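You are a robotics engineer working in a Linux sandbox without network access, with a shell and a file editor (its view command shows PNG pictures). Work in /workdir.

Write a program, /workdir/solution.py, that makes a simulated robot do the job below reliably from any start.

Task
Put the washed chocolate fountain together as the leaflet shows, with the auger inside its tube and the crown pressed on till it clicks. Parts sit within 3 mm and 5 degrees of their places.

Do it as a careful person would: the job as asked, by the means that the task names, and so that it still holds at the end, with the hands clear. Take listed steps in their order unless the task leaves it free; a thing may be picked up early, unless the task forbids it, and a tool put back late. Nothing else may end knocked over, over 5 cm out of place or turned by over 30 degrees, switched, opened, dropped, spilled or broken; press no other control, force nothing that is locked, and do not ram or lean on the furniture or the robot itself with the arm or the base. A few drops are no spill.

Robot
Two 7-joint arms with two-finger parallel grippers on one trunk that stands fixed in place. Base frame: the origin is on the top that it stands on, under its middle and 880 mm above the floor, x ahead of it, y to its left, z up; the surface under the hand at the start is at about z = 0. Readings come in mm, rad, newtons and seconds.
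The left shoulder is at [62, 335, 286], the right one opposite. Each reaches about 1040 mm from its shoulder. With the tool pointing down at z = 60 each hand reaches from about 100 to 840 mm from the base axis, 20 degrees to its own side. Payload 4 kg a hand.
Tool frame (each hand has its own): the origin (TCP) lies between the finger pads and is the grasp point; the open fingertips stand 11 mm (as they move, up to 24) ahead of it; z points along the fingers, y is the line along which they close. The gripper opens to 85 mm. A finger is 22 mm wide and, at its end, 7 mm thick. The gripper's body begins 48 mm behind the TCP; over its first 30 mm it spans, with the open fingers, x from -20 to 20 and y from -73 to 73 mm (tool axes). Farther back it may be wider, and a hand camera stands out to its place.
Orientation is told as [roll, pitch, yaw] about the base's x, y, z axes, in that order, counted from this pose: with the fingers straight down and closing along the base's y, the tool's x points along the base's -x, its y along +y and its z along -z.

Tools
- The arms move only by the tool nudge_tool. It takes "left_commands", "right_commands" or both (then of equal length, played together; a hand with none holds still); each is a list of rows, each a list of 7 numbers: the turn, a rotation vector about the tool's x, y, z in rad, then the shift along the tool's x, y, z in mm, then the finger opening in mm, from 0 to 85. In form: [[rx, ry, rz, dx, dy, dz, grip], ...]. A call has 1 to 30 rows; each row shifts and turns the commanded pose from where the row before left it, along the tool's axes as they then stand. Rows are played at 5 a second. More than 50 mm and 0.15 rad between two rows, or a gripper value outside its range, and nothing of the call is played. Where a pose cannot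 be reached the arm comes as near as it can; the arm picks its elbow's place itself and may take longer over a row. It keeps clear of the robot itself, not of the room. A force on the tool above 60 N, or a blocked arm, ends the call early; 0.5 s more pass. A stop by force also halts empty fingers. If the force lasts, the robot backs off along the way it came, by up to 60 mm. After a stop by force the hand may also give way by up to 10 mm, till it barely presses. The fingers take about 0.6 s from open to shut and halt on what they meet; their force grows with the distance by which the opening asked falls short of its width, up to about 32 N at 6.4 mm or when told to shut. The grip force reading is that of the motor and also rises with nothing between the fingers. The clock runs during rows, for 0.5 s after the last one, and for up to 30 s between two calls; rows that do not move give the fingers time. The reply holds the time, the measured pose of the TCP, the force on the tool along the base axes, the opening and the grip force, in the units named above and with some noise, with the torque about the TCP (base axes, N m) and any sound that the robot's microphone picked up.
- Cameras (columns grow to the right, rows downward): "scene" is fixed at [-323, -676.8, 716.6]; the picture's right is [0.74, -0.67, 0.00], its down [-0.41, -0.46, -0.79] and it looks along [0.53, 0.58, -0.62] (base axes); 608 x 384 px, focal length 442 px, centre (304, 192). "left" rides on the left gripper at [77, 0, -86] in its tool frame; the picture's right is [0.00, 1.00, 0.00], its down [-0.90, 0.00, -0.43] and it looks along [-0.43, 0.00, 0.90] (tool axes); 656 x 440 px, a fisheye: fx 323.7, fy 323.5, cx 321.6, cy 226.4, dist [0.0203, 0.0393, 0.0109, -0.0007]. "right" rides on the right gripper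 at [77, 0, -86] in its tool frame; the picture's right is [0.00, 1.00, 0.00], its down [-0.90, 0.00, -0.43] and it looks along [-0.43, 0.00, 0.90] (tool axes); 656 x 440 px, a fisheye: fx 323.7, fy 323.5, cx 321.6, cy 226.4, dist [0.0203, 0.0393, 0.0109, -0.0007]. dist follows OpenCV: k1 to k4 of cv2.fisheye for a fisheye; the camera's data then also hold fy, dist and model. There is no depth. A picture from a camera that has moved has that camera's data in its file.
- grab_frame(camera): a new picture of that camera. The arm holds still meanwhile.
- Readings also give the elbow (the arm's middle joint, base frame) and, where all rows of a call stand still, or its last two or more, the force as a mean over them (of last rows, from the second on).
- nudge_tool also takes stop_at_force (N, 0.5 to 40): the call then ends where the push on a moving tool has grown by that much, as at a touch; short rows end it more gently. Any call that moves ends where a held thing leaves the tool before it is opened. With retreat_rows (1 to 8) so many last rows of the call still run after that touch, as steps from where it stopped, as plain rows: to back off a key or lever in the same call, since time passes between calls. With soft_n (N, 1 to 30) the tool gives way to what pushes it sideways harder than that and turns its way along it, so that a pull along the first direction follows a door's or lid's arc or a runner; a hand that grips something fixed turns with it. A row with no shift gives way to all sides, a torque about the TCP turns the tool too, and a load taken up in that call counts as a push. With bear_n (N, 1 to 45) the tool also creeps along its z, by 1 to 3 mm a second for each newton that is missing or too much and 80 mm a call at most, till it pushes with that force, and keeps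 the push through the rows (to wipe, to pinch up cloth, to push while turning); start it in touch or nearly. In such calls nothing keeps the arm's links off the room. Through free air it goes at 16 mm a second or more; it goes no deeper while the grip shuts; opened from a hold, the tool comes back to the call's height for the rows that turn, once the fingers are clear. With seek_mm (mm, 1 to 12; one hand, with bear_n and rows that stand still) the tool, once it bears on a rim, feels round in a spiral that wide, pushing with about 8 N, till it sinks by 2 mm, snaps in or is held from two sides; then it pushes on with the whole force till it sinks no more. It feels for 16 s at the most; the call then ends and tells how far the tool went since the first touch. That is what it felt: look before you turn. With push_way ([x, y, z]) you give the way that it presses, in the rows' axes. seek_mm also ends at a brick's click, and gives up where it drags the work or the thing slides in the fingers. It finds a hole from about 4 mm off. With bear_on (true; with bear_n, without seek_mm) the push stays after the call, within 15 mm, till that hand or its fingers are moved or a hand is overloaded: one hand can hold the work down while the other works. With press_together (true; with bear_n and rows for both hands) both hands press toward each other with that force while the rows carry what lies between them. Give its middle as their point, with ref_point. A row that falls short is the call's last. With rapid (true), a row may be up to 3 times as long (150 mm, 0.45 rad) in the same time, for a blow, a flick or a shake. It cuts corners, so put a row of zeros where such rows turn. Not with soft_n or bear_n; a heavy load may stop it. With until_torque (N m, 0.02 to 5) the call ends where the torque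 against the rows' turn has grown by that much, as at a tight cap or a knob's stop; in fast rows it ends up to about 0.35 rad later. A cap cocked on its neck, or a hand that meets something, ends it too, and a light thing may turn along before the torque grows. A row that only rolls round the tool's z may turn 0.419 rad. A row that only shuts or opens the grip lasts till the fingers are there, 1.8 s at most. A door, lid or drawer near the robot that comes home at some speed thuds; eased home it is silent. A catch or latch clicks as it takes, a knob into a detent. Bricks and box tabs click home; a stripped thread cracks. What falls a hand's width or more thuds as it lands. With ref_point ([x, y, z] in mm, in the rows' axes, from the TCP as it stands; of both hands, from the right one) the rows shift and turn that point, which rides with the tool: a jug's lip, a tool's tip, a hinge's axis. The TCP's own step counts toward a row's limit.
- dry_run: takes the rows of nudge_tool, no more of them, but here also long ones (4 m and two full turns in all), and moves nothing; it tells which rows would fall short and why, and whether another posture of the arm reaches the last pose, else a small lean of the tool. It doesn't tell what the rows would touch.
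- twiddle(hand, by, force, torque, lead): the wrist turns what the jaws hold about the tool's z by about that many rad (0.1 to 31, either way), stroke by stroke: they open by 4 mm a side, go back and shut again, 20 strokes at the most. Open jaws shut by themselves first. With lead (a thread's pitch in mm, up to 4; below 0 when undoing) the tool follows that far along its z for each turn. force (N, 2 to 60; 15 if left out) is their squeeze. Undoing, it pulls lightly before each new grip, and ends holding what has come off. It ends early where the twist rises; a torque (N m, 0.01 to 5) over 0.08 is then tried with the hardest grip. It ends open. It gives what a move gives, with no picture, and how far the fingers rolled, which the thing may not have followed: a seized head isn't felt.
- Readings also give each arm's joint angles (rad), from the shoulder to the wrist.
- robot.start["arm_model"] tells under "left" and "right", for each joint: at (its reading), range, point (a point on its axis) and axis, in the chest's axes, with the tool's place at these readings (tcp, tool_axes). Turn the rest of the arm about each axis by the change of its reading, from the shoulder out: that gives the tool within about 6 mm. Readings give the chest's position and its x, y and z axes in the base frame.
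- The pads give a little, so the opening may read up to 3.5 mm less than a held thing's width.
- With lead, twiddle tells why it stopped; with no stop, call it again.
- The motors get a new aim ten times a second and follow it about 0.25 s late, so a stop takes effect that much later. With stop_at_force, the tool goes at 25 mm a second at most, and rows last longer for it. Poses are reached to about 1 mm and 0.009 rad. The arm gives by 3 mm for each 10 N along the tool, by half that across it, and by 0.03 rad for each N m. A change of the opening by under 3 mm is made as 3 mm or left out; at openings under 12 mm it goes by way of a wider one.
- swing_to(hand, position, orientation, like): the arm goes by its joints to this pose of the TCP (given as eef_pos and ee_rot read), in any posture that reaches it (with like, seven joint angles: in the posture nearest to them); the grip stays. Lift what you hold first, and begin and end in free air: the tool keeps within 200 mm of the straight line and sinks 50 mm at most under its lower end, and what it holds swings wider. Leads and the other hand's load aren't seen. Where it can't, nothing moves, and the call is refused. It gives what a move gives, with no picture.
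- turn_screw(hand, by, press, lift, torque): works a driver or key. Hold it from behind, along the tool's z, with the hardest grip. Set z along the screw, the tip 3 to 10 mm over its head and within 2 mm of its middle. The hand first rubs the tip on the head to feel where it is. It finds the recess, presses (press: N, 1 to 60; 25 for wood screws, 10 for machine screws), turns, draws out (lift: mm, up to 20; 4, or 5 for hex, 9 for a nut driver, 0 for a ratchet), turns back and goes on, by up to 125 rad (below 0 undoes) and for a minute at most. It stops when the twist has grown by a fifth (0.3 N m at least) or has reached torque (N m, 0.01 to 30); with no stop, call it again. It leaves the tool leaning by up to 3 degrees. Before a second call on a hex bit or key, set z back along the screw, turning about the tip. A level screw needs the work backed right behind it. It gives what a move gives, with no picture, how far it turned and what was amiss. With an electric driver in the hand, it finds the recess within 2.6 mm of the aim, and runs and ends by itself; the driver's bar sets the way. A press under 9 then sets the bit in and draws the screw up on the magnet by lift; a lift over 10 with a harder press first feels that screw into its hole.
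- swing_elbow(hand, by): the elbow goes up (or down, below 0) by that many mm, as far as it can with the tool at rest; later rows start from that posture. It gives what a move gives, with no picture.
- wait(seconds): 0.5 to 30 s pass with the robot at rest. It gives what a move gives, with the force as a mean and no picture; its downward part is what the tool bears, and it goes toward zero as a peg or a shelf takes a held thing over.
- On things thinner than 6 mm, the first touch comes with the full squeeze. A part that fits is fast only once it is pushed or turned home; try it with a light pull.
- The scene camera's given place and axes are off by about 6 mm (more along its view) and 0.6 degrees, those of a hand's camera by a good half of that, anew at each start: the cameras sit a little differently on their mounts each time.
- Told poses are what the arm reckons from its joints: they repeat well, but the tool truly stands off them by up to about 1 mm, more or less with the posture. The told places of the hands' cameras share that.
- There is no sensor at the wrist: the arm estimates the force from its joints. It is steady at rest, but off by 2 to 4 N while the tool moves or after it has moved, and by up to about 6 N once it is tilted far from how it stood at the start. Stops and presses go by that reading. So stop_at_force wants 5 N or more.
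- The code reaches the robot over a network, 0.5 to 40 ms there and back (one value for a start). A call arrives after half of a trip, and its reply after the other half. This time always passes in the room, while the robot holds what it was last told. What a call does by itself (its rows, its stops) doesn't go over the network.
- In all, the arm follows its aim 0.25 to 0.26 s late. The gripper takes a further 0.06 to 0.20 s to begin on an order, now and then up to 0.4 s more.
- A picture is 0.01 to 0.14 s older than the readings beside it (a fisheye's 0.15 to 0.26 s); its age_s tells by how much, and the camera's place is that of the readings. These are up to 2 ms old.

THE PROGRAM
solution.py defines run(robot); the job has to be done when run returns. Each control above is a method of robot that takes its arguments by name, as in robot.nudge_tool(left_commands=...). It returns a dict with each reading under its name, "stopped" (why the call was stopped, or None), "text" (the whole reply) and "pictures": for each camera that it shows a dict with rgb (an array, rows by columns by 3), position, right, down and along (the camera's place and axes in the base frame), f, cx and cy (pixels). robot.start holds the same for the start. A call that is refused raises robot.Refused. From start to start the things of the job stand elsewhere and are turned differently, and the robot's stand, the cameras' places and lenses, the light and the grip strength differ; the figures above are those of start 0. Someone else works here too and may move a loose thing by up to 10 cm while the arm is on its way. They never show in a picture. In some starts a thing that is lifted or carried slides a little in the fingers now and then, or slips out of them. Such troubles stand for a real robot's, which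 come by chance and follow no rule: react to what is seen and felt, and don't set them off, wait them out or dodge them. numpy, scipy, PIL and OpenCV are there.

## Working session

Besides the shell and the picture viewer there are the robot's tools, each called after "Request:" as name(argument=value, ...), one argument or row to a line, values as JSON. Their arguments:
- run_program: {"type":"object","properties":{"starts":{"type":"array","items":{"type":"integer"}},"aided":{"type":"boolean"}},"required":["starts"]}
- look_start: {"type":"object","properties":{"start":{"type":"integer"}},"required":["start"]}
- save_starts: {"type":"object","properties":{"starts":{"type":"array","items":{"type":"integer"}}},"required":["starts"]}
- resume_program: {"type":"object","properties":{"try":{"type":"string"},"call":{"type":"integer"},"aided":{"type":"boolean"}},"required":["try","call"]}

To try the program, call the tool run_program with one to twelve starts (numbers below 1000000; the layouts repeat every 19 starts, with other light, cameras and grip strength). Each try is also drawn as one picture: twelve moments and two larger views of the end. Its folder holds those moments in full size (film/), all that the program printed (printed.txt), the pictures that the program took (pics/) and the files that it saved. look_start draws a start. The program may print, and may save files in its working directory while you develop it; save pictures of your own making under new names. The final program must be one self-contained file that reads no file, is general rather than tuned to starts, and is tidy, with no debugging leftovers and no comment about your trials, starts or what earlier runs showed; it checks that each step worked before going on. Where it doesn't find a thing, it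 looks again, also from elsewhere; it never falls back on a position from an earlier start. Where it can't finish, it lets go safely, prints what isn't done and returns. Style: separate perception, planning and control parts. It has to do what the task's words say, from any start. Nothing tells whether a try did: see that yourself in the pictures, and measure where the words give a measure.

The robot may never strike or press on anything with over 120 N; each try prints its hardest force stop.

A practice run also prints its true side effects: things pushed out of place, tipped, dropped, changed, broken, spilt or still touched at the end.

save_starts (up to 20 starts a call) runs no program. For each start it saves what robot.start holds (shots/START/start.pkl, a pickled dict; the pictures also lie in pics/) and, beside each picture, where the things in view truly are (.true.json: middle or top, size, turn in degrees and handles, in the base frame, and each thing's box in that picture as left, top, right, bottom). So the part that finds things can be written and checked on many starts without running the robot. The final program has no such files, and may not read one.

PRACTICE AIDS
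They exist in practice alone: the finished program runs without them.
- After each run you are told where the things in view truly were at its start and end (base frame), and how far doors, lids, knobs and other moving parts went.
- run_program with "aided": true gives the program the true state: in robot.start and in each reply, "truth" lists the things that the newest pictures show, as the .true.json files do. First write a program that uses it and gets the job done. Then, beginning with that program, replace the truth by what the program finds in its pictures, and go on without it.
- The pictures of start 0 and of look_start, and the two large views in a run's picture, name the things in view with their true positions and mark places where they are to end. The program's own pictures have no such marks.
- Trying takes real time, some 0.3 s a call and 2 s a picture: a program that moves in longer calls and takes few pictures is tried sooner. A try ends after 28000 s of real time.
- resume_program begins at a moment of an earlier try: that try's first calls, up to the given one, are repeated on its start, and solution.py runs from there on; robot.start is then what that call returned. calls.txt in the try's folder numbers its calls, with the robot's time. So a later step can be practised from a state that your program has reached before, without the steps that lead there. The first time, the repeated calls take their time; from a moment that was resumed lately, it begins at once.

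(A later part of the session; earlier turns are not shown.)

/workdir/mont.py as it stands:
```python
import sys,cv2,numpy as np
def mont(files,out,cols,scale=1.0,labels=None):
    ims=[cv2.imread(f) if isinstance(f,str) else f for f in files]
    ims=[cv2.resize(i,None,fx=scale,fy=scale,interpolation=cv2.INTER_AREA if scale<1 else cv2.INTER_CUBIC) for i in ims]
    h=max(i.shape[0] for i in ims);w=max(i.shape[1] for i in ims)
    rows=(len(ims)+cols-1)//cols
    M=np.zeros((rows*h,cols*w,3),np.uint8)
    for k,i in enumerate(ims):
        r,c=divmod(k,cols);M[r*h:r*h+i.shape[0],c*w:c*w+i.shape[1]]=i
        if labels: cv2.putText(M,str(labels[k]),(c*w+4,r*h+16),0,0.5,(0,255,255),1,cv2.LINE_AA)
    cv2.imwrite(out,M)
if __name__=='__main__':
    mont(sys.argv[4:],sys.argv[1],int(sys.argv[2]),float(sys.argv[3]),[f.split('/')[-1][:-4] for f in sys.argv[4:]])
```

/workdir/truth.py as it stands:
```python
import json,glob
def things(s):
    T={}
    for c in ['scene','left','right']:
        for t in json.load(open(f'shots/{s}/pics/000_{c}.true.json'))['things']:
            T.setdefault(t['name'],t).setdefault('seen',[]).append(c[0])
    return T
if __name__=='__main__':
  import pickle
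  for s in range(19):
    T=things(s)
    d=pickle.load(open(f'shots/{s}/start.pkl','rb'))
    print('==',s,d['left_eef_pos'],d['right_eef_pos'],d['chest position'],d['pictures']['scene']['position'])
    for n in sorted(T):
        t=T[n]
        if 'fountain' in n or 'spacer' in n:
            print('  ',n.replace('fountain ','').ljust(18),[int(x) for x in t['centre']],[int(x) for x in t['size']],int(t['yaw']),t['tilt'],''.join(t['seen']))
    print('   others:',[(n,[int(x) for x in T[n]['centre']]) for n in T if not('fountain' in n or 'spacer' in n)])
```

```bash
cd /workdir; cat src/46_transfer.py src/50_scene.py src/60_hand.py src/62_arms.py dev/dbg.py
```

```text
LEANS = (0.0, 0.2, 0.4, 0.6, 0.85, 1.05, 1.3, 1.55)
AZIMUTHS = np.radians(np.arange(0, 360, 15))
SPARE_OPENING = 15.0                             # the open fingers stand this much wider than a part


def raised(tcp, tool, balls, height):
    """The pose lifted, if need be, till all these balls are above the height."""
    z, radii = np.moveaxis(placed_balls(balls, tcp, tool)[..., 2:], -1, 0)
    return tcp + UP * np.maximum(height - (z - radii).min(axis=-1), 0)[..., None], tool


def clearance(bodies, balls):
    """The least distance of these placed balls from the bodies."""
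    gaps = [(body.distance(balls[..., :3]) - balls[..., 3]).min(axis=-1) for body in bodies]
    return np.minimum.reduce([np.full(balls.shape[:-2], np.inf), *gaps])


@dataclass
class Grasp:
    """A way to take a part: the camera's side, the hand's lean, how far down the pads reach."""
    body: Body
    toward: np.ndarray
    lean: float
    depth: float

    def pose(self, back=0.0):
        """The tool's pose at the grip, or drawn back from it along the fingers."""
        axis = self.body.axis
        toward = unit(self.toward - axis * (self.toward @ axis)[..., None])
        tool = tool_axes(toward, axis, np.full(toward.shape[:-1], self.lean))
        c, s = np.cos(self.lean), max(np.sin(self.lean), 1e-6)
        rise = 0.35 * self.depth
        inside = (min(22 * c, rise * c / s) - min(30 * s, rise * s / c)) / 2
        if self.body.tilt > 1:
            inside = max(inside, 22 * c - 8)         # the pads end 8 mm under a lying part's axis
        lowest_corner = self.body.top - self.depth * axis - inside * toward
        return lowest_corner - tool @ [-11.0, 0.0, fingertip(self.body.shape.width) + back], tool

    @property
    def stand_offs(self):
        """How far back the hand takes its first and its last look at the part."""
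        last = 22 + min(self.depth / np.cos(self.lean), 38)
        return last + 75, last


@dataclass
class Site:
    """Where a part's foot is to be, the height where it first meets something, and what it goes on."""
    foot: np.ndarray
    entry: float
    stack: list

    def at(self, height):
        return self.foot + UP * (np.asarray(height, float)[..., None] - self.foot[2])

    def above(self, room):
        return self.at(max(self.entry + 18, room.travel_height))


def carrying_pose(held, foot, like):
    """The pose, near the axes `like`, that stands a held part upright with its foot here."""
    tool = shortest_turn(like @ held.axis, UP) @ like
    return foot - tool @ held.foot, tool


def lowest_reach(held, site):
    """How low a held part's foot can go before the hand itself would meet the stack."""
    heights = np.linspace(site.entry, site.foot[2], 60)
    balls = placed_balls(hand_balls(held.shape.width)[FINGERS:], *carrying_pose(held, site.at(heights), TOOL_DOWN))
    return heights[max(np.cumprod(clearance(site.stack, balls) > 6).sum() - 1, 0)]


def path_cost(room, legs, balls):
    """What it costs to take a hand low along these postures: infinite if it could meet something."""
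    q = np.concatenate(legs)
    gap = room.gap(q, balls[FINGERS:], Room.ABOVE_FLAT).min(axis=0)
    fingers = placed_balls(balls[:FINGERS], *room.chain.forward(q)[:2])
    gap = np.minimum(gap, clearance(room.bodies, fingers).min(axis=0))
    on_counter = (fingers[..., 2] - fingers[..., 3]).min(axis=(0, 2)) < 3
    cost = 0.004 * np.maximum(28 - gap, 0) ** 2 + 0.015 * room.crowding(q, balls).max(axis=0)
    return np.where((gap < 3) | on_counter, np.inf, cost)


def plan_placing(room, start, held, site, aside=np.zeros(3)):
    """Postures, best first, from which a held part can be put on the site; and their costs.

    They stand off from over the site by `aside`, in the tool's axes.
    """
    empty = hand_balls(held.shape.width + SPARE_OPENING)
    tcp, tool = carrying_pose(held, site.above(room), turn(UP * AZIMUTHS[:, None]) @ TOOL_DOWN)
    index, q = room.chain.postures(tcp + tool @ aside, tool)
    laden = np.vstack([hand_balls(held.shape.width), load_balls(held)])
    usable = room.gap(q, laden) > 10
    index, q = index[usable], q[usable]
    if not len(q):
        return q, np.zeros(0)
    tcp, tool = tcp[index], tool[index]
    drop = lowest_reach(held, site) - site.foot[2]
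    down = tcp - site.above(room) + site.foot + drop * UP, tool
    clear = max(site.above(room)[2], site.foot[2] + held.shape.height + 25)
    legs, cost = rehearse(room.chain, q, [(tcp, tool), down, raised(*down, empty, clear)])
    cost += path_cost(room.without(*(body.shape for body in site.stack)), legs, empty)
    cost += 0.03 * drop + (0 if start is None else 0.25 * norm(q - start))
    order = np.argsort(cost)[:np.isfinite(cost).sum()]
    return q[order], cost[order]


def plan_pick(room, start, body, site):
    """Ways to take a loose part so that it can be put on the site: (cost, posture, grasp), best first."""
    shape, ways = body.shape, []
    room, empty = room.without(shape), hand_balls(shape.width + SPARE_OPENING)
    ends = [body, body.flipped()] if shape.reversible and body.tilt > 1 else [body]
    for lean, depth, end in itertools.product(sorted(LEANS, key=lambda a: abs(a - shape.lean)), shape.depths, ends):
        dislike = 2.5 * abs(lean - shape.lean) + 0.3 * shape.depths.index(depth)
        if lean in shape.blind_leans or ways and dislike + 1 > min(way[0] for way in ways):
            continue
        downhill = unit(np.cross(end.axis, np.cross(end.axis, UP + [1e-3, 0, 0])))
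        grasp = Grasp(end, turn(end.axis * AZIMUTHS[:, None]) @ downhill, lean, depth)
        tcp, tool = grasp.pose()
        first_look = grasp.pose(grasp.stand_offs[0])
        index, q = room.chain.postures(*raised(*first_look, empty, room.travel_height))
        usable = (tool[index, 2, 2] < -0.42) & (room.gap(q, empty) > 10)
        usable &= clearance([end], placed_balls(empty, tcp, tool))[index] > 0.5
        index, q = index[usable], q[usable]
        if not len(q):
            continue
        held = end.in_tool(tcp[0], tool[0])
        grip = tcp[index], tool[index]
        lifted = raised(*grip, load_balls(held), room.travel_height)
        legs, cost = rehearse(room.chain, q, [(first_look[0][index], grip[1]), grip, lifted])
        cost += path_cost(room, legs, empty) + 0.15 * norm(q - start) + dislike
        if not np.isfinite(cost).any():
            continue
        placings, placing_costs = plan_placing(room, None, held, site)
        if len(placings):
            cost += (placing_costs + 0.3 * norm(placings - legs[-1][-1][:, None])).min(axis=1)
            ways += [(cost[i], q[i], replace(grasp, toward=grasp.toward[index[i]]))
                     for i in np.flatnonzero(np.isfinite(cost))]
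    return sorted(ways, key=lambda way: way[0])


def side_steps(shot, held, above, guide):
    """Steps aside from over the site, in the tool's axes, best first, to see the guide past a load."""
    tcp, tool = carrying_pose(held, above, TOOL_DOWN)
    steps = np.vstack([np.zeros(3), *(r * heading(AZIMUTHS[::2]) for r in (50, 70, 95, 130, 180, 240))])
    rim = guide.top + heading(AZIMUTHS) * (guide.shape.radius + 7)
    points = ((rim - steps[:, None] - tcp) @ tool).reshape(-1, 3)
    eye = (shot.eye - shot.tcp) @ shot.axes
    seen = shot.shows(shot.tcp + points @ shot.axes.T) & ~held.shape.hides(held.local(points), held.local(eye))
    worth = seen.reshape(len(steps), -1).mean(axis=1) - 0.0015 * norm(steps)
    return steps[np.argsort(-worth)] @ tool


def free_spots(shot, bodies, near_to):
    """Bare places on the counter that this shot shows, where a part could be stood; best first."""
    spots = np.array([(x, y, 0.0) for x in range(170, 341, 15) for y in range(-480, 481, 15)])
    patch = np.vstack([r * heading(AZIMUTHS) for r in (4, 9, 14, 19, 24, 29)])
    where = shot.index(shot.project(spots[:, None] + patch))
    grey = cv2.GaussianBlur(shot.rgb.mean(axis=2), (0, 0), 1.2)[where] / shot.brightness
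    unevenness = np.ptp(grey, axis=1) / grey.mean(axis=1)
    room = np.minimum.reduce([body.distance(spots + z * UP) for body in bodies for z in (10, 80)])
    bare = shot.free[where].all(axis=1) & (np.abs(np.log(grey.mean(axis=1))) < 0.5) & (unevenness < 0.35) & (room > 50)
    cost = 8 * unevenness - 0.02 * np.minimum(room, 110) + 0.003 * norm(spots - near_to) + 0.01 * np.abs(spots[:, 0] - 290)
    chosen = []
    for spot in spots[bare][np.argsort(cost[bare])]:
        if all(norm(spot - other) > 50 for other in chosen):
            chosen.append(spot)
    return chosen


class Scene:
    """What is known of the counter: the fountain so far, the loose parts and what else stands near."""

    def __init__(self):
        self.stack, self.loose, self.crockery = [], {}, []

    @property
    def bodies(self):
        return [*self.stack, *self.loose.values(), *self.crockery]

    def others(self, shape):
        return [body for body in self.bodies if body.shape is not shape]

    def in_stack(self, shape):
        return next((body for body in self.stack if body.shape is shape), None)

    def floor(self, but=None):
        """How high the hands keep on their ways: over all that is loose, wherever it may be put."""
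        placed = {body.shape for body in self.stack}
        tall = any(shape not in placed and shape is not but for shape in (AUGER, TUBE))
        return Room.ABOVE_ALL if tall else Room.ABOVE_LOW

    def site(self, shape):
        """The place of a part in the fountain."""
        middle = self.in_stack(shape.guide).top
        return Site(np.array([middle[0], middle[1], shape.seat]), shape.entry, list(self.stack))

# ======================================================================================
# Control
# ======================================================================================

class Trouble(Exception):
    """A step did not go as planned; the job looks again and tries it anew."""


class NoWay(Trouble):
    """An arm cannot get to where it was to go."""


class Slipped(Trouble):
    """A part has left the hand that held it."""


class Hand:
    """One arm with its gripper and camera."""

    def __init__(self, robot, side):
        self.robot, self.side = robot, side
        start = robot.start
        self.chain = Chain(start["arm_model"][side], np.array(start["chest position"]),
                           np.array(start["chest axes"]))
        self.sign = np.sign(self.chain.shoulder[1])
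        self.mount = Mount()
        self.load = None                             # the part that it holds, in the tool frame
        self.parked = False
        self._read(start)
        self.grip = float(np.clip(self.opening, 0, 85))

    def _read(self, reply):
        self.reply = reply
        self.tcp = np.array(reply[self.side + "_eef_pos"], float)
        self.tool = Rotation.from_euler("xyz", reply[self.side + "_ee_rot"]).as_matrix() @ TOOL_DOWN
        self.q = np.array(reply[self.side + "_joint angles"], float)
        self.force = np.array(reply[self.side + "_contact_force"], float)
        self.opening = float(reply[self.side + "_opening"])

    def _check(self):
        if self.load and abs(self.opening - self.load.shape.width) > 6:
            raise Slipped(f"the {self.load.shape.name} slipped out of the {self.side} hand")

    @property
    def carried(self):
        return self.load.moved(self.tool, self.tcp)

    @property
    def balls(self):
        return np.vstack([hand_balls(self.opening), *([load_balls(self.load)] if self.load else [])])

    @property
    def fingertips(self):
        half = self.opening / 2 + 4
        return self.tcp + np.array([[0, y, fingertip(self.opening) - 3] for y in (-half, half)]) @ self.tool.T

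    def outline(self, q):
        """Balls that cover the whole arm in a posture."""
        tcp, tool, points, _ = self.chain.forward(q)
        on_tool = placed_balls(self.balls, tcp, tool)
        return np.vstack([on_tool[on_tool[:, 3] > 11], arm_balls(points)])

    def rows(self, poses, length=40.0, angle=0.145):
        rows, now = [], (self.tcp, self.tool)
        for pose in poses:
            for step in steps_between(now, pose, length, angle):
                twist, shift = turn_vector(now[1].T @ step[1]), now[1].T @ (step[0] - now[0])
                rows.append([*map(float, twist), *map(float, shift), self.grip])
                now = step
        return rows

    def play(self, rows, **options):
        """Play rows; gives why they were stopped, or None."""
        for first in range(0, len(rows), 30):
            self._read(self.robot.nudge_tool(**{self.side + "_commands": rows[first:first + 30]}, **options))
            self._check()
            if self.reply["stopped"]:
                return self.reply["stopped"]
        return None

    def move(self, *poses, length=40.0):
        """Straight moves through free air."""
        stopped = self.play(self.rows(poses, length))
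        if stopped:
            raise Trouble(f"the {self.side} hand was stopped: {stopped}")
        if norm(self.tcp - poses[-1][0]) > 12:
            raise NoWay(f"the {self.side} hand fell short of its aim")

    def shift(self, by):
        self.move((self.tcp + by, self.tool), length=25.0)

    def ease_down(self, tcp, tool):
        """Come down on a pose in short steps, averaging out how far the arm strays from its aim."""
        self.move((tcp + 6 * UP, tool), length=20.0)
        for step, height in enumerate((6, 4, 2), start=2):
            miss, twist = tcp + height * UP - self.tcp, turn_vector(tool @ self.tool.T)
            self.move((self.tcp + miss / step - 2 * UP, turn(twist / step) @ self.tool))
        note('ease', self.tcp - tcp, np.degrees(turn_vector(self.tool @ tool.T)))  #dbg

    def feel(self, shift, length, force=6.0):
        """Shift in rows of this length till the tool meets something; gives whether it did."""
        start = self.tcp  #dbg
        stopped = self.play(self.rows([(self.tcp + shift, self.tool)], length), stop_at_force=force)
        note('feel', shift, '->', self.tcp - start, 'F', self.force, bool(stopped))  #dbg
        if stopped and "changed by as much" not in stopped:
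            raise Trouble(f"the {self.side} hand was stopped: {stopped}")
        return bool(stopped)

    def rise(self, height):
        """Go straight up till the hand and its load are above this height."""
        tcp, tool = raised(self.tcp, self.tool, self.balls, height)
        if tcp[2] > self.tcp[2] + 1:
            self.move((self.tcp + UP * min(24, tcp[2] - self.tcp[2]) / 2, tool), (tcp, tool), length=24.0)

        self.grip = float(opening)
        self.play([[0.0] * 6 + [self.grip]] * 2)

    def swing(self, goal):
        """Go by the joints to a posture, in short swings that keep to the straight joint move."""
        start = self.q
        count = int(np.ceil((np.abs(goal - start) / [1.5, 0.8, 1.5, 0.8, 1.5, 1.0, 3.0]).max()))
        for q in np.linspace(start, goal, count + 1)[1:]:
            tcp, tool = self.chain.forward(q)[:2]
            angles = Rotation.from_matrix(tool @ TOOL_DOWN).as_euler("xyz")
            try:
                self._read(self.robot.swing_to(hand=self.side, position=tcp.tolist(),
                                               orientation=angles.tolist(), like=q.tolist()))
            except self.robot.Refused as refusal:
                raise NoWay(f"the {self.side} arm refused a swing: {refusal}") from None
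            self._check()
            if self.reply["stopped"]:
                raise Trouble(f"the {self.side} arm was stopped: {self.reply['stopped']}")

    def travel(self, room, goals):
        """Go through free air to the first of these postures that a way leads to; gives its index."""
        self.parked = False
        for index, goal in enumerate(goals[:8]):
            try:
                for via in room.route(self.q, goal, self.balls) or ():
                    poses = room.glide(self.q, via, self.balls)
                    if poses:
                        self.move(*poses, length=48.0)
                    if np.abs(self.q - via).max() > 0.6 or not poses:
                        self.swing(via)
                    if np.array_equal(via, goal):
                        return index
            except NoWay:
                continue
        raise NoWay(f"the {self.side} arm found no way to its aim")

    def shoot(self):
        """A picture from the hand's camera, once the arm has come to rest."""
        time.sleep(0.35)
        reply = self.robot.grab_frame(camera=self.side)
        if self.side + "_eef_pos" in reply:
            self._read(reply)
            self._check()
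        return Shot(reply["pictures"][self.side], self.mount, self.tcp, self.tool, self.opening)



class Arms:
    """Both arms: one works while the other waits at its own end of the counter."""

    def __init__(self, robot, scene):
        self.scene = scene
        self.hands = [Hand(robot, "left"), Hand(robot, "right")]

    def other(self, hand):
        return self.hands[hand is self.hands[0]]

    def room(self, hand, shape=None):
        """The room of a hand that is to deal with this part."""
        other = self.other(hand)
        shape = shape or (hand.load and hand.load.shape)
        return Room(hand.chain, self.scene.bodies, other.outline(other.q), self.scene.floor(shape))

    def cleared_room(self, hand, shape):
        """The same, as it will be once the other arm is parked."""
        room, other = self.room(hand, shape), self.other(hand)
        if not other.parked:
            for q in plan_parking(self.room(other), other.q, other.balls)[:1]:
                room.other_arm = other.outline(q)
        return room

    def draw_back(self):
        """Bring the hands out from under the shelf."""
        for hand in self.hands:
            if hand.tcp[0] > 270:
                hand.move((np.r_[270, hand.tcp[1:]], hand.tool))

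    def park(self, hand):
        if not hand.parked:
            room = self.room(hand)
            hand.travel(room, plan_parking(room, hand.q, hand.balls))
            hand.parked = True

    def use(self, hand, shape=None):
        """Clear the way for a hand; gives its room."""
        self.park(self.other(hand))
        return self.room(hand, shape)

    def look(self, target, distance, azimuth=None, slant=0.1, hand=None):
        """A shot of the target by this hand, or else by the nearer empty one; None if out of reach."""
        hand = hand or min(self.hands, key=lambda h: (bool(h.load), -h.sign * target[1]))
        room = replace(self.use(hand), floor=Room.ABOVE_ALL)
        try:
            hand.rise(room.travel_height)
            hand.travel(room, plan_view(room, hand.q, hand.balls, np.asarray(target, float), distance, azimuth, slant))
        except NoWay:
            return None
        return hand.shoot()

    def looks(self, target, distance, azimuths, slant=0.1, hand=None):
        return list(filter(None, (self.look(target, distance, azimuth, slant, hand) for azimuth in azimuths)))

import pickle, traceback
np.set_printoptions(precision=1,suppress=True,linewidth=300)
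_n=[0]; _log=open('log.txt','a'); _truth={}; _now=[0.]; _w0=time.time()
_NAMES={BASE:'fountain motor base',BOWL:'fountain bowl',AUGER:'fountain auger',TUBE:'fountain tube',COLLAR:'spacer collar',LARGE:'large fountain tier',MIDDLE:'middle fountain tier',SMALL:'small fountain tier',CROWN:'fountain crown',BEAKER:'beaker'}
def _fmt(a):
    if isinstance(a,Body):
        t=_truth.get(_NAMES.get(a.shape)); e=''
        if t: e=' err'+_fmt(a.middle-t['centre'])+(f" T{t['tilt']}" if t['tilt'] else '')
        return f"<{a.shape.name[:3]} {a.score:.2f} {_fmt(a.middle)} t{np.degrees(a.tilt):.1f}{e}>"
    if isinstance(a,np.ndarray): return '['+','.join(f'{x:.1f}' for x in a.ravel())+']'
    if isinstance(a,float): return f'{a:.2f}'
    return str(a)
def note(*a):
    _log.write(f'{_now[0]:.0f} '+' '.join(map(_fmt,a))+'\n'); _log.flush()
_shoot=Hand.shoot
def _dshoot(self):
    s=_shoot(self); _n[0]+=1
    pickle.dump(dict(picture=s.picture,side=self.side,tcp=self.tcp,tool=self.tool,opening=self.opening,q=self.q,mount=self.mount.error.copy(),truth=self.reply.get('truth'),time=self.reply.get('time_s'),load=self.load and (self.load.shape.name,self.load.foot,self.load.axis),scene=[(b.shape.name,b.foot,b.axis) for b in _scene[0].bodies] if _scene else []),open(f'shot{_n[0]:03d}.pkl','wb'))
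    note(f'  shot {_n[0]} {self.side} wall {time.time()-_w0:.0f}')
    return s
Hand.shoot=_dshoot
_scene=[]
_sinit=Scene.__init__
def _dsinit(self): _sinit(self); _scene[:]=[self]
Scene.__init__=_dsinit
def notes(reply):
    return [l[:170] for l in reply['text'].split('\n') if not any(l.startswith(k) for k in ('left_','right_','chest','time_s','hardest press','stops so far')) and 'allow a turn' not in l and 'changed by as much' not in l]
_read=Hand._read
def _dread(self,reply):
    _read(self,reply); _now[0]=reply.get('time_s',_now[0])
    for t in reply.get('truth') or (): _truth[t['name']]=t
    n=[l for l in notes(reply) if 'picture' not in l and l.strip()]
    if n: note('  !',n)
Hand._read=_dread
_swing=Hand.swing
def _dswing(self,goal):
    t=self.reply['time_s']; q=self.q
    try: _swing(self,goal)
    except Trouble as e: note('  swing trouble',e,'from',q,'to',goal); raise
    note(f'  swing {self.side} {np.abs(goal-q).max():.2f} rad {self.reply["time_s"]-t:.1f}s')
Hand.swing=_dswing
_travel=Hand.travel
def _dtravel(self,room,goals):
    t=_now[0]; w=time.time(); q=self.q
    try: i=_travel(self,room,goals)
    except Trouble as e: note('  travel trouble',e,len(goals),'from',q); raise
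    note(f'  travel {self.side} #{i} {np.abs(self.q-q).max():.2f} rad {_now[0]-t:.1f}s tcp',self.tcp,'q',self.q,'qerr',np.abs(self.q-goals[i]).max())
    return i
Hand.travel=_dtravel
_run=run
def run(robot):
    try: _run(robot)
    except Exception: note('CRASH',traceback.format_exc()[-900:]); print('CRASH',traceback.format_exc().strip().split('\n')[-1][-90:])
    note('END wall',time.time()-_w0)
```

```bash
cd /workdir; for s in 0 12 4; do echo == $s; grep -v " shot " runs/012_start$s/log.txt | tail -32 | cut -c1-520; done
```

```text
== 0
432 marker <bow 0.63 [290.7,25.4,70.7] t0.0 err[-0.3,-0.6,-0.3]> [0.2,-0.3,-0.5]
432 guide <tub 0.60 [291.8,26.5,129.9] t0.1 err[-0.2,-0.5,-0.1]> [0.0,0.4,-0.1]
434 load <cro 0.50 [292.6,26.9,224.2] t0.0 err[0.6,-0.1,1.2]> change [0.7,0.1,0.1] [0.0,-0.0,0.0]
437 ease [-0.2,0.5,-0.0] [-0.0,-0.1,-0.0]
439 feel [-0.0,-0.0,-9.0] -> [0.0,-0.5,-9.4] F [0.7,-1.2,-0.2] False
440 feel [-0.0,-0.0,-9.6] -> [0.4,0.0,-1.3] F [0.7,-0.8,0.8] True
440 LOWERED crown step [0.0,0.0,0.0] foot [0.2,0.1,4.3] lowest 0.00
442   ! ['heard: snap']
442 bear 10 [0.3,-0.2,2.9] [-0.2,0.6,9.7] _force: 0.1
right_joint angles: [0.922, -0.693, 1.267, 1.885, 0.66, 1.518, -1.871]
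right_elbow: [-92.1, -547.0, 612.9]
left joints allow a turn about the tool's z of: [6.283, -1.745]
chest position: [0.0, -0.0, 285.8]
chest axes: [[1.0, 0.0, 0.0001], [0.0, 1.0, 0.0], [-0.0001, 0.0, 1.0]]
heard: snap
443 bear 20 [1.0,-1.0,1.9] [-0.6,1.4,18.7] 
right_grasp_force: 0.1
right_joint angles: [0.922, -0.693, 1.267, 1.885, 0.66, 1.518, -1.871]
right_elbow: [-92.1, -547.0, 612.9]
left joints allow a turn about the tool's z of: [6.283, -1.745]
chest position: [0.0, -0.0, 285.8]
chest axes: [[1.0, 0.0, 0.0002], [0.0, 1.0, 0.0], [-0.0002, 0.0, 1.0]]
445 bear 30 [0.9,-1.2,-10.2] [-0.6,1.2,18.4] 
right_grasp_force: 0.0
right_joint angles: [0.922, -0.693, 1.267, 1.885, 0.66, 1.518, -1.871]
right_elbow: [-92.1, -547.0, 612.9]
left joints allow a turn about the tool's z of: [6.283, -1.745]
chest position: [0.0, -0.0, 285.8]
chest axes: [[1.0, 0.0, 0.0002], [0.0, 1.0, 0.0], [-0.0002, 0.0, 1.0]]
447 PLACED <cro 0.53 [291.6,25.7,203.1] t0.1 err[-0.4,-0.3,0.1]> [-0.1,-0.7,2.7]
457   travel left #0 0.94 rad 9.2s tcp [214.5,610.1,291.0] q [0.9,-0.6,1.3,1.9,0.6,1.4,-2.3] qerr 0.42
457 END wall 692.93
== 12
473 guide <tub 0.61 [287.0,16.1,130.0] t0.2 err[2.0,0.1,-0.0] T180> [0.5,0.1,-0.0]
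476 load <cro 0.55 [287.1,15.0,222.8] t0.9 err[2.1,1.0,2.8] T3> change [-0.8,0.4,1.2] [0.7,-0.0,0.1]
479 ease [0.2,0.4,-0.6] [-0.1,0.1,0.1]
480 feel [-0.0,-0.0,-8.4] -> [0.5,0.2,-8.1] F [0.4,0.2,2.2] False
481 feel [-0.0,-0.0,-1.3] -> [-0.2,0.0,-1.0] F [-0.3,0.4,1.2] False
482 feel [-0.0,-0.0,-9.3] -> [-0.2,-0.6,-0.6] F [0.3,0.1,1.5] True
482 LOWERED crown step [0.0,0.0,0.0] foot [0.3,-0.1,4.7] lowest 0.00
484 bear 10 [0.2,-0.0,4.7] [0.1,0.3,8.0] 3
right_grasp_force: 0.0
right_joint angles: [-1.367, 0.072, -0.328, 1.843, 0.031, 1.23, 1.031]
right_elbow: [60.1, -359.2, 705.9]
left joints allow a turn about the tool's z of: [5.411, -1.745]
chest position: [0.0, -0.1, 285.7]
chest axes: [[1.0, 0.0, 0.0001], [0.0, 1.0, 0.0], [-0.0001, 0.0, 1.0]]
485 bear 20 [0.4,-0.4,4.3] [-0.9,1.8,19.3] 3
right_grasp_force: 0.0
right_joint angles: [-1.367, 0.072, -0.328, 1.843, 0.031, 1.23, 1.031]
right_elbow: [60.1, -359.2, 705.9]
left joints allow a turn about the tool's z of: [5.411, -1.745]
chest position: [0.0, -0.1, 285.7]
chest axes: [[1.0, 0.0, 0.0002], [0.0, 1.0, 0.0], [-0.0002, 0.0, 1.0]]
487 bear 30 [0.6,-0.8,-8.2] [-2.1,1.3,18.9] 3
right_grasp_force: 0.1
right_joint angles: [-1.367, 0.072, -0.328, 1.843, 0.031, 1.23, 1.031]
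right_elbow: [60.1, -359.2, 705.9]
left joints allow a turn about the tool's z of: [6.283, -1.745]
chest position: [0.0, -0.1, 285.7]
chest axes: [[1.0, 0.0, 0.0002], [0.0, 1.0, 0.0], [-0.0002, 0.0, 1.0]]
489 PLACED <cro 0.59 [286.5,15.5,202.9] t0.2 err[1.5,-0.5,0.9]> [-0.2,-0.5,2.6]
500   swing left 0.58 rad 2.5s
500   travel left #0 0.88 rad 10.1s tcp [214.9,610.9,289.6] q [0.7,-0.3,1.6,1.9,0.3,1.3,-1.9] qerr 0.03
500 END wall 762.91
== 4
429 guide <tub 0.52 [293.7,76.2,130.0] t0.2 err[-0.3,-0.8,-0.0]> [-0.4,-0.9,-0.0]
431 load <cro 0.60 [294.6,75.9,224.8] t0.2 err[-0.4,-0.1,1.8] T1> change [-0.2,0.2,0.2] [0.2,-0.0,0.1]
435 ease [-0.4,-0.5,0.1] [-0.0,-0.3,0.1]
436 feel [-0.0,-0.0,-9.1] -> [0.3,0.0,-9.2] F [-1.7,0.3,0.6] False
438   ! ['heard: snap']
438 feel [-0.0,-0.0,-9.9] -> [0.0,0.2,-2.0] F [-0.5,-0.5,-0.7] True
438 LOWERED crown step [0.0,0.0,0.0] foot [0.0,-0.3,3.9] lowest 0.00
439 bear 10 [0.9,-0.9,3.2] [-0.5,-0.5,8.5] 7.3
right_grasp_force: 0.0
right_joint angles: [-0.888, 0.054, 0.19, 1.866, -0.009, 1.223, 1.08]
right_elbow: [71.0, -352.1, 705.9]
left joints allow a turn about the tool's z of: [5.585, -1.396]
chest position: [0.1, 0.2, 285.7]
chest axes: [[1.0, 0.0, 0.0001], [0.0, 1.0, 0.0], [-0.0001, 0.0, 1.0]]
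440 bear 20 [0.9,-1.0,-0.7] [-1.8,-0.1,16.8] 7.3
right_grasp_force: 0.1
right_joint angles: [-0.888, 0.054, 0.19, 1.866, -0.009, 1.223, 1.08]
right_elbow: [71.0, -352.1, 705.9]
left joints allow a turn about the tool's z of: [6.283, -1.396]
chest position: [0.1, 0.2, 285.7]
chest axes: [[1.0, 0.0, 0.0001], [0.0, 1.0, 0.0], [-0.0001, 0.0, 1.0]]
442 bear 30 [0.8,-1.4,-14.6] [-2.8,0.6,15.1] 7.3
right_grasp_force: 0.1
right_joint angles: [-0.888, 0.054, 0.19, 1.866, -0.009, 1.223, 1.08]
right_elbow: [71.0, -352.1, 705.9]
left joints allow a turn about the tool's z of: [6.283, -1.396]
chest position: [0.1, 0.2, 285.7]
chest axes: [[1.0, 0.0, 0.0001], [0.0, 1.0, 0.0], [-0.0001, 0.0, 1.0]]
445 PLACED <cro 0.65 [294.8,75.3,203.8] t0.4 err[-0.2,-0.7,0.8]> [1.0,-1.0,3.5]
452   swing left 0.69 rad 2.7s
454   travel left #0 0.88 rad 9.4s tcp [214.7,610.2,290.0] q [0.8,-0.3,1.5,1.9,0.3,1.3,-1.9] qerr 0.04
454 END wall 692.51
```

```bash
cd /workdir; ls runs/012_start12 | head -30; ls runs/012_start12/film; cat runs/012_start12/printed.txt | head; cat dev/util.py; grep -h -i -A12 '"fountain tube"' shots/12/pics/000_scene.true.json | head -60; grep -c snap runs/012_start12/log.txt
```

```text
calls.txt
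film
film.png
log.txt
pics
printed.txt
shot001.pkl
shot002.pkl
shot003.pkl
shot004.pkl
shot005.pkl
shot006.pkl
shot007.pkl
shot008.pkl
shot009.pkl
shot010.pkl
shot011.pkl
shot012.pkl
shot013.pkl
shot014.pkl
shot015.pkl
shot016.pkl
shot017.pkl
shot018.pkl
shot019.pkl
shot020.pkl
shot021.pkl
shot022.pkl
shot023.pkl
shot024.pkl
00_0s.png
01_26s.png
02_43s.png
03_100s.png
04_123s.png
05_159s.png
06_191s.png
07_237s.png
08_279s.png
09_347s.png
10_408s.png
11_499s.png
import sys; sys.path.insert(0,'/workdir'); sys.path.insert(0,'/workdir/dev')
import pickle,glob,json
from lib import *
import lib
from mont import mont
import truth as TR
np.set_printoptions(precision=2,suppress=True,linewidth=200)
NAMES={'fountain motor base':BASE,'fountain bowl':BOWL,'fountain auger':AUGER,'fountain tube':TUBE,'spacer collar':COLLAR,'large fountain tier':LARGE,'middle fountain tier':MIDDLE,'small fountain tier':SMALL,'fountain crown':CROWN}
def load(f): return pickle.load(open(f,'rb'))
def tbody(t):
    sh=NAMES[t['name']]; c=np.array(t['centre'],float)
    ax=UP.copy()
    if t['tilt']>60:
        a=np.radians(t['yaw']-90); tl=np.radians(t['tilt']); ax=heading(a)*np.sin(tl)+UP*np.cos(tl)
    b=Body(sh,c-ax*sh.height/2,ax)
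    if t['tilt']==0: b.foot[2]=t['foot_top_z'][0]
    return b
def overlay(shot,bodies,centre=None,half=None,size=400,others=(),raw=False):
    img=np.ascontiguousarray(shot.picture['rgb'][...,::-1])
    if centre is None: u0=np.zeros(2); k=size/img.shape[1]; out=cv2.resize(img,None,fx=k,fy=k,interpolation=cv2.INTER_CUBIC); off=(k-1)/2
    else:
        c=shot.project(np.array(centre,float)); h=half*324/norm(centre-shot.eye); k=size/(2*h); u0=c-h; off=0
        out=cv2.warpAffine(img,np.array([[k,0,-u0[0]*k],[0,k,-u0[1]*k]]),(size,size),flags=cv2.INTER_CUBIC)
    if not raw:
      for b in bodies:
        s=Sighting(b,shot,[o for o in list(bodies)+list(others) if o is not b])
        if len(s.points)==0: continue
        w,_,miss,wt=s.match(b,np.zeros(3),0.8)
        for p,q in zip((shot.project(w)-u0)*k+off,wt):
            cv2.circle(out,(int(p[0]*8),int(p[1]*8)),8,(0,255,0) if q>0.35 else (255,0,255),-1,cv2.LINE_AA,3)
    return out
SH={s.name:s for s in (BASE,BEAKER,*ORDER)}
def chains(st):
    d=load(f'shots/{st%19}/start.pkl')
    return {s:Chain(d['arm_model'][s],np.array(d['chest position']),np.array(d['chest axes'])) for s in ('left','right')}
def rec(run,n):
    fs=sorted(glob.glob(f'runs/{run}/shot*.pkl')); p=load(fs[n-1] if n>0 else fs[n])
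    m=Mount(); m.error=p['mount']; s=Shot(p['picture'],m,p['tcp'],p['tool'],p['opening']); s.rec=p; s.side=p['side']; s.q=p['q']
    s.scene=[Body(SH[a],b,c) for a,b,c in p['scene'] if a in SH]; s.load=p['load'] and Body(SH[p['load'][0]],*p['load'][1:])
    s.body=lambda sh: next(b for b in s.scene if b.shape is sh)
    s.true=lambda sh: next((t for t in (p['truth'] or ()) if NAMES.get(t['name']) is sh),None)
    return s
{"time_s": 0.0, "things": [{"name": "fountain motor base", "centre": [285.0, 17.0, 40.0], "size": [140.0, 140.0, 80.0], "yaw": 97.0, "tilt": 0, "foot_top_z": [0.0, 80.0], "box": [281, 217, 332, 262]}, {"name": "fountain bowl", "centre": [267.0, -180.0, 16.0], "size": [168.0, 164.0, 32.0], "yaw": 77.0, "tilt": 0, "foot_top_z": [0.0, 32.0], "box": [326, 260, 395, 293]}, {"name": "fountain auger", "centre": [273.0, -385.0, 76.0], "size": [24.0, 24.0, 135.0], "yaw": -83.0, "tilt": 0, "foot_top_z": [8.0, 143.0], "box": [428, 274, 445, 326]}, {"name": "fountain tube", "centre": [250.0, -229.0, 39.0], "size": [33.0, 33.0, 142.0], "yaw": 18.0, "tilt": 106, "foot_top_z": [-1.0, 80.0], "box": [385, 277, 403, 292]}, {"name": "spacer collar", "centre": [258.0, 418.0, 18.0], "size": [42.0, 42.0, 20.0], "yaw": -94.0, "tilt": 0, "foot_top_z": [8.0, 28.0], "box": [200, 185, 214, 197]}, {"name": "large fountain tier", "centre": [388.0, 394.0, 23.0], "size": [120.0, 114.0, 30.0], "yaw": -7.0, "tilt": 0, "foot_top_z": [8.0, 38.0], "box": [226, 169, 263, 190]}, {"name": "middle fountain tier", "centre": [373.0, 214.0, 23.0], "size": [96.0, 91.0, 30.0], "yaw": -94.0, "tilt": 0, "foot_top_z": [8.0, 38.0], "box": [264, 191, 295, 212]}, {"name": "small fountain tier", "centre": [260.0, 307.0, 23.0], "size": [72.0, 68.0, 30.0], "yaw": -94.0, "tilt": 0, "foot_top_z": [8.0, 38.0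], "box": [219, 195, 243, 213]}, {"name": "fountain crown", "centre": [261.0, 181.0, 20.0], "size": [50.0, 50.0, 23.0], "yaw": 10.0, "tilt": 0, "foot_top_z": [8.0, 31.0], "box": [250, 212, 268, 228]}, {"name": "beaker", "centre": [450.0, -560.0, 55.0], "size": [90.0, 90.0, 110.0], "yaw": -90.0, "tilt": 0, "foot_top_z": [0.0, 110.0], "box": [523, 272, 576, 334]}, {"name": "fountain peg board", "centre": [318.0, -380.0, 14.0], "size": [90.0, 170.0, 28.0], "yaw": -83.0, "tilt": 0, "foot_top_z": [0.0, 28.0], "box": [407, 286, 474, 344]}, {"name": "small shallow steel pan", "centre": [560.0, -400.0, 33.0], "size": [156.0, 142.0, 65.0], "yaw": -90.0, "tilt": 0, "foot_top_z": [0.0, 65.0], "box": [460, 223, 547, 289]}, {"name": "spray bottle", "centre": [620.0, -560.0, 135.0], "size": [111.0, 58.0, 270.0], "yaw": 110.0, "tilt": 0, "foot_top_z": [0.0, 270.0], "box": [547, 189, 608, 294]}, {"name": "highball glass", "centre": [480.0, -690.0, 73.0], "size": [64.0, 64.0, 145.0], "yaw": -90.0, "tilt": 0, "foot_top_z": [0.0, 145.0], "box": [592, 299, 608, 354]}, {"name": "chocolate fountain leaflet", "centre": [580.0, 287.0, 133.0], "size": [420.0, 193.0, 265.0], "yaw": -89.0, "tilt": 0, "foot_top_z": [0.0, 265.0], "box": [246, 78, 375, 207]}, {"name": "probe thermometer", "centre": [327.0, -673.0, 9.0], "size": [205.0, 34.0, 18.0], "yaw": -86.0, "tilt": 0, "foot_top_z": [0.0, 18.0], "box": [521, 354, 596, 384]}]}
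0
```

```bash
cd /workdir; for s in 0 12 4; do echo == $s; grep -v " shot " runs/012_start$s/log.txt | grep -E "tub|TROUBLE|!" | cut -c1-260 | head -40; done
```

```text
== 0
59 candidates <tub 0.50 [201.7,-476.2,16.4] t90.0 err[-0.3,-2.2,0.4] T90> <tub 0.34 [353.6,-365.3,11.8] t90.3 err[151.6,108.7,-4.2] T90> <tub 0.21 [464.8,621.0,71.0] t0.0 err[262.8,1095.0,55.0] T90>
188 PICK tube right cost 3.96 lean 1.05 depth 36 toward [-0.1,0.2,-1.0]
188 seen <tub 0.62 [203.2,-475.5,16.3] t90.0 err[1.2,-1.5,0.3] T90> [1.5,0.7,-0.0]
190 seen <tub 0.59 [203.0,-475.5,16.4] t90.0 err[1.0,-1.5,0.4] T90> [-0.2,0.0,0.1]
198 load <tub 0.53 [201.9,-476.6,124.5] t89.9 err[-0.1,-2.6,0.5] T90> change [0.9,-1.3,-1.4] [-0.0,-0.1,-0.1]
211 load <tub 0.55 [289.3,-270.9,180.2] t0.4 err[1.3,-0.9,1.2]> change [1.5,0.2,0.7] [-0.1,0.1,-0.1]
226 PICK tube right cost 1.48 lean 0.40 depth 36 toward [0.3,-1.0,0.0]
227 seen <tub 0.37 [288.7,-272.4,71.8] t2.1 err[0.7,-4.4,0.8]> [-1.4,-2.5,-0.9]
228 seen <tub 0.45 [288.8,-270.1,71.0] t0.0 err[0.8,-2.1,-0.0]> [0.1,2.3,-0.8]
237 load <tub 0.34 [288.8,-269.4,179.3] t0.2 err[0.8,-1.4,0.3]> change [-0.9,-0.2,-0.2] [0.2,0.1,0.1]
240 load <tub 0.43 [201.3,47.1,283.2] t0.7 err[1.3,-0.9,0.2] T1> change [0.8,1.4,-0.7] [-0.0,-0.2,-0.0]
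243 load <tub 0.45 [291.0,24.2,278.5] t0.1 err[1.0,-1.8,1.5]> change [0.2,0.3,-0.8] [0.0,-0.1,0.0]
255 LOWERED tube step [0.0,0.0,0.0] foot [1.5,0.7,1.7] lowest 0.00
257 PLACED <tub 0.70 [291.4,25.2,128.4] t0.5 err[0.4,-0.8,-1.6]> [-0.4,0.9,-1.6]
295 guide <tub 0.68 [291.3,26.2,130.1] t0.1 err[0.3,0.2,0.1]> [0.6,0.7,0.1]
331 guide <tub 0.64 [291.6,26.6,130.1] t0.0 err[-0.4,-0.4,0.1]> [0.6,0.3,0.1]
366 guide <tub 0.72 [291.7,26.6,130.0] t0.1 err[-0.3,-0.4,0.0]> [-0.2,-0.0,0.0]
400 guide <tub 0.63 [291.4,26.4,129.9] t0.1 err[-0.6,-0.6,-0.1]> [0.0,-0.3,-0.1]
432 guide <tub 0.60 [291.8,26.5,129.9] t0.1 err[-0.2,-0.5,-0.1]> [0.0,0.4,-0.1]
442   ! ['heard: snap']
== 12
55 candidates <tub 0.41 [249.6,-229.5,39.6] t74.0 err[-0.4,-0.5,0.6] T106> <tub 0.27 [458.9,618.5,18.0] t86.7 err[208.9,847.5,-21.0] T106> <tub 0.22 [483.5,565.0,71.0] t0.0 err[233.5,794.0,32.0] T106>
116 PICK tube left cost 5.00 lean 1.30 depth 36 toward [0.1,-0.3,-1.0]
117 seen <tub 0.55 [249.1,-228.6,40.8] t73.2 err[-0.9,0.4,1.8] T106> [-0.5,0.9,1.2]
119 seen <tub 0.50 [249.0,-228.7,40.5] t73.7 err[-1.0,0.3,1.5] T106> [-0.2,-0.1,-0.3]
126 load <tub 0.60 [249.4,-229.0,204.0] t73.9 err[-0.6,-0.0,1.0] T106> change [-0.1,-0.2,-0.1] [0.0,0.2,0.2]
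144 load <tub 0.73 [334.9,-479.0,243.5] t0.3 err[-0.1,2.0,-0.5] T180> change [-0.8,0.9,-0.6] [0.0,-0.0,0.0]
265 PICK tube right cost 2.12 lean 0.40 depth 36 toward [0.9,0.5,0.0]
266 seen <tub 0.37 [334.7,-483.8,71.0] t0.0 err[-0.3,-0.8,-0.0] T180> [-0.4,-2.4,0.2]
267 seen <tub 0.47 [335.1,-484.2,69.2] t0.4 err[0.1,-1.2,-1.8] T180> [0.4,-0.4,-1.8]
274 load <tub 0.50 [335.4,-485.5,180.0] t0.3 err[-0.6,-1.5,-1.0] T180> change [0.1,0.3,-0.8] [0.0,0.2,0.0]
281 load <tub 0.50 [238.4,-67.5,284.3] t0.4 err[0.4,-1.5,-0.7] T180> change [1.2,-0.2,0.1] [-0.2,0.0,-0.1]
284 load <tub 0.45 [287.6,15.1,277.4] t0.9 err[0.6,-0.9,2.4] T179> change [2.1,0.8,1.3] [-1.0,-0.4,-0.4]
296 LOWERED tube step [0.0,0.0,0.0] foot [-0.6,0.0,2.6] lowest 0.00
296 load <tub 0.48 [285.5,15.2,135.0] t0.8 err[0.5,-0.8,1.0] T180> change [1.3,0.0,2.0] [-0.9,-0.1,-0.3]
301 LOWERED tube step [0.0,0.0,0.0] foot [-0.2,0.3,1.2] lowest 0.00
303 PLACED <tub 0.55 [285.8,14.8,128.6] t0.8 err[0.8,-1.2,-1.4] T180> [0.6,0.8,-1.4]
335 guide <tub 0.55 [286.1,15.4,130.0] t0.2 err[1.1,-0.6,-0.0] T180> [-0.4,-0.5,-0.0]
371 guide <tub 0.64 [286.8,15.9,130.1] t0.1 err[1.8,-0.1,0.1] T180> [0.7,-0.2,0.1]
406 guide <tub 0.59 [286.1,15.5,130.0] t0.1 err[1.1,-0.5,-0.0] T180> [-0.6,0.4,-0.0]
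441 guide <tub 0.53 [286.2,15.5,129.9] t0.0 err[1.2,-0.5,-0.1] T180> [0.0,-0.2,-0.1]
473 guide <tub 0.61 [287.0,16.1,130.0] t0.2 err[2.0,0.1,-0.0] T180> [0.5,0.1,-0.0]
== 4
59 candidates <tub 0.56 [276.0,-519.0,16.3] t90.0 err[0.0,-1.0,0.3] T90> <tub 0.32 [283.1,-649.0,16.3] t90.0 err[7.1,-131.0,0.3] T90> <tub 0.31 [281.7,-671.6,38.7] t73.2 err[5.7,-153.6,22.7] T90>
171 PICK tube right cost 3.66 lean 1.05 depth 36 toward [-0.0,0.0,-1.0]
172 seen <tub 0.58 [276.7,-517.9,16.3] t90.0 err[0.7,0.1,0.3] T90> [0.7,1.1,-0.1]
173 seen <tub 0.58 [276.6,-518.1,16.3] t90.0 err[0.6,-0.1,0.3] T90> [-0.1,-0.1,0.0]
180 load <tub 0.46 [276.8,-518.2,124.8] t89.6 err[0.8,-1.2,0.8] T90> change [-0.1,-0.3,-1.3] [0.0,-0.1,0.0]
190 load <tub 0.54 [291.4,-271.9,179.4] t0.4 err[0.4,-2.9,0.4]> change [-0.9,1.0,-0.9] [-0.1,-0.3,-0.2]
210 PICK tube right cost 1.73 lean 0.40 depth 36 toward [0.3,-1.0,0.0]
210 seen <tub 0.42 [290.6,-268.4,71.0] t0.0 err[0.6,-1.4,-0.0]> [0.3,1.2,-0.3]
212 seen <tub 0.53 [290.5,-268.1,71.0] t0.0 err[0.5,-1.1,-0.0]> [-0.1,0.4,-0.0]
219 load <tub 0.47 [290.5,-267.8,180.0] t0.2 err[0.5,-0.8,0.0]> change [0.3,0.3,-0.2] [-0.2,-0.1,-0.1]
222 load <tub 0.51 [204.2,48.7,283.9] t0.2 err[0.2,-1.3,0.9]> change [-0.8,1.9,-1.1] [0.2,-0.3,0.1]
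225 load <tub 0.54 [295.2,74.7,278.4] t0.2 err[0.2,-1.3,1.4]> change [-0.1,-0.3,-0.4] [0.1,-0.0,0.0]
236 LOWERED tube step [0.0,0.0,0.0] foot [-0.2,0.4,1.2] lowest 0.00
238 PLACED <tub 0.58 [295.2,75.4,128.7] t0.6 err[0.2,-1.6,-1.3]> [0.2,1.3,-1.3]
269 guide <tub 0.48 [294.5,75.8,129.9] t0.1 err[-0.5,-1.2,-0.1]> [-0.1,0.8,-0.1]
308 guide <tub 0.67 [294.5,75.8,130.1] t0.1 err[-0.5,-1.2,0.1]> [-0.2,-0.0,0.1]
362 guide <tub 0.70 [293.2,75.8,130.1] t0.1 err[-0.8,-1.2,0.1]> [0.1,0.9,0.1]
397 guide <tub 0.55 [293.7,75.7,130.0] t0.1 err[-0.3,-1.3,-0.0]> [0.0,0.4,-0.0]
429 guide <tub 0.52 [293.7,76.2,130.0] t0.2 err[-0.3,-0.8,-0.0]> [-0.4,-0.9,-0.0]
438   ! ['heard: snap']
```

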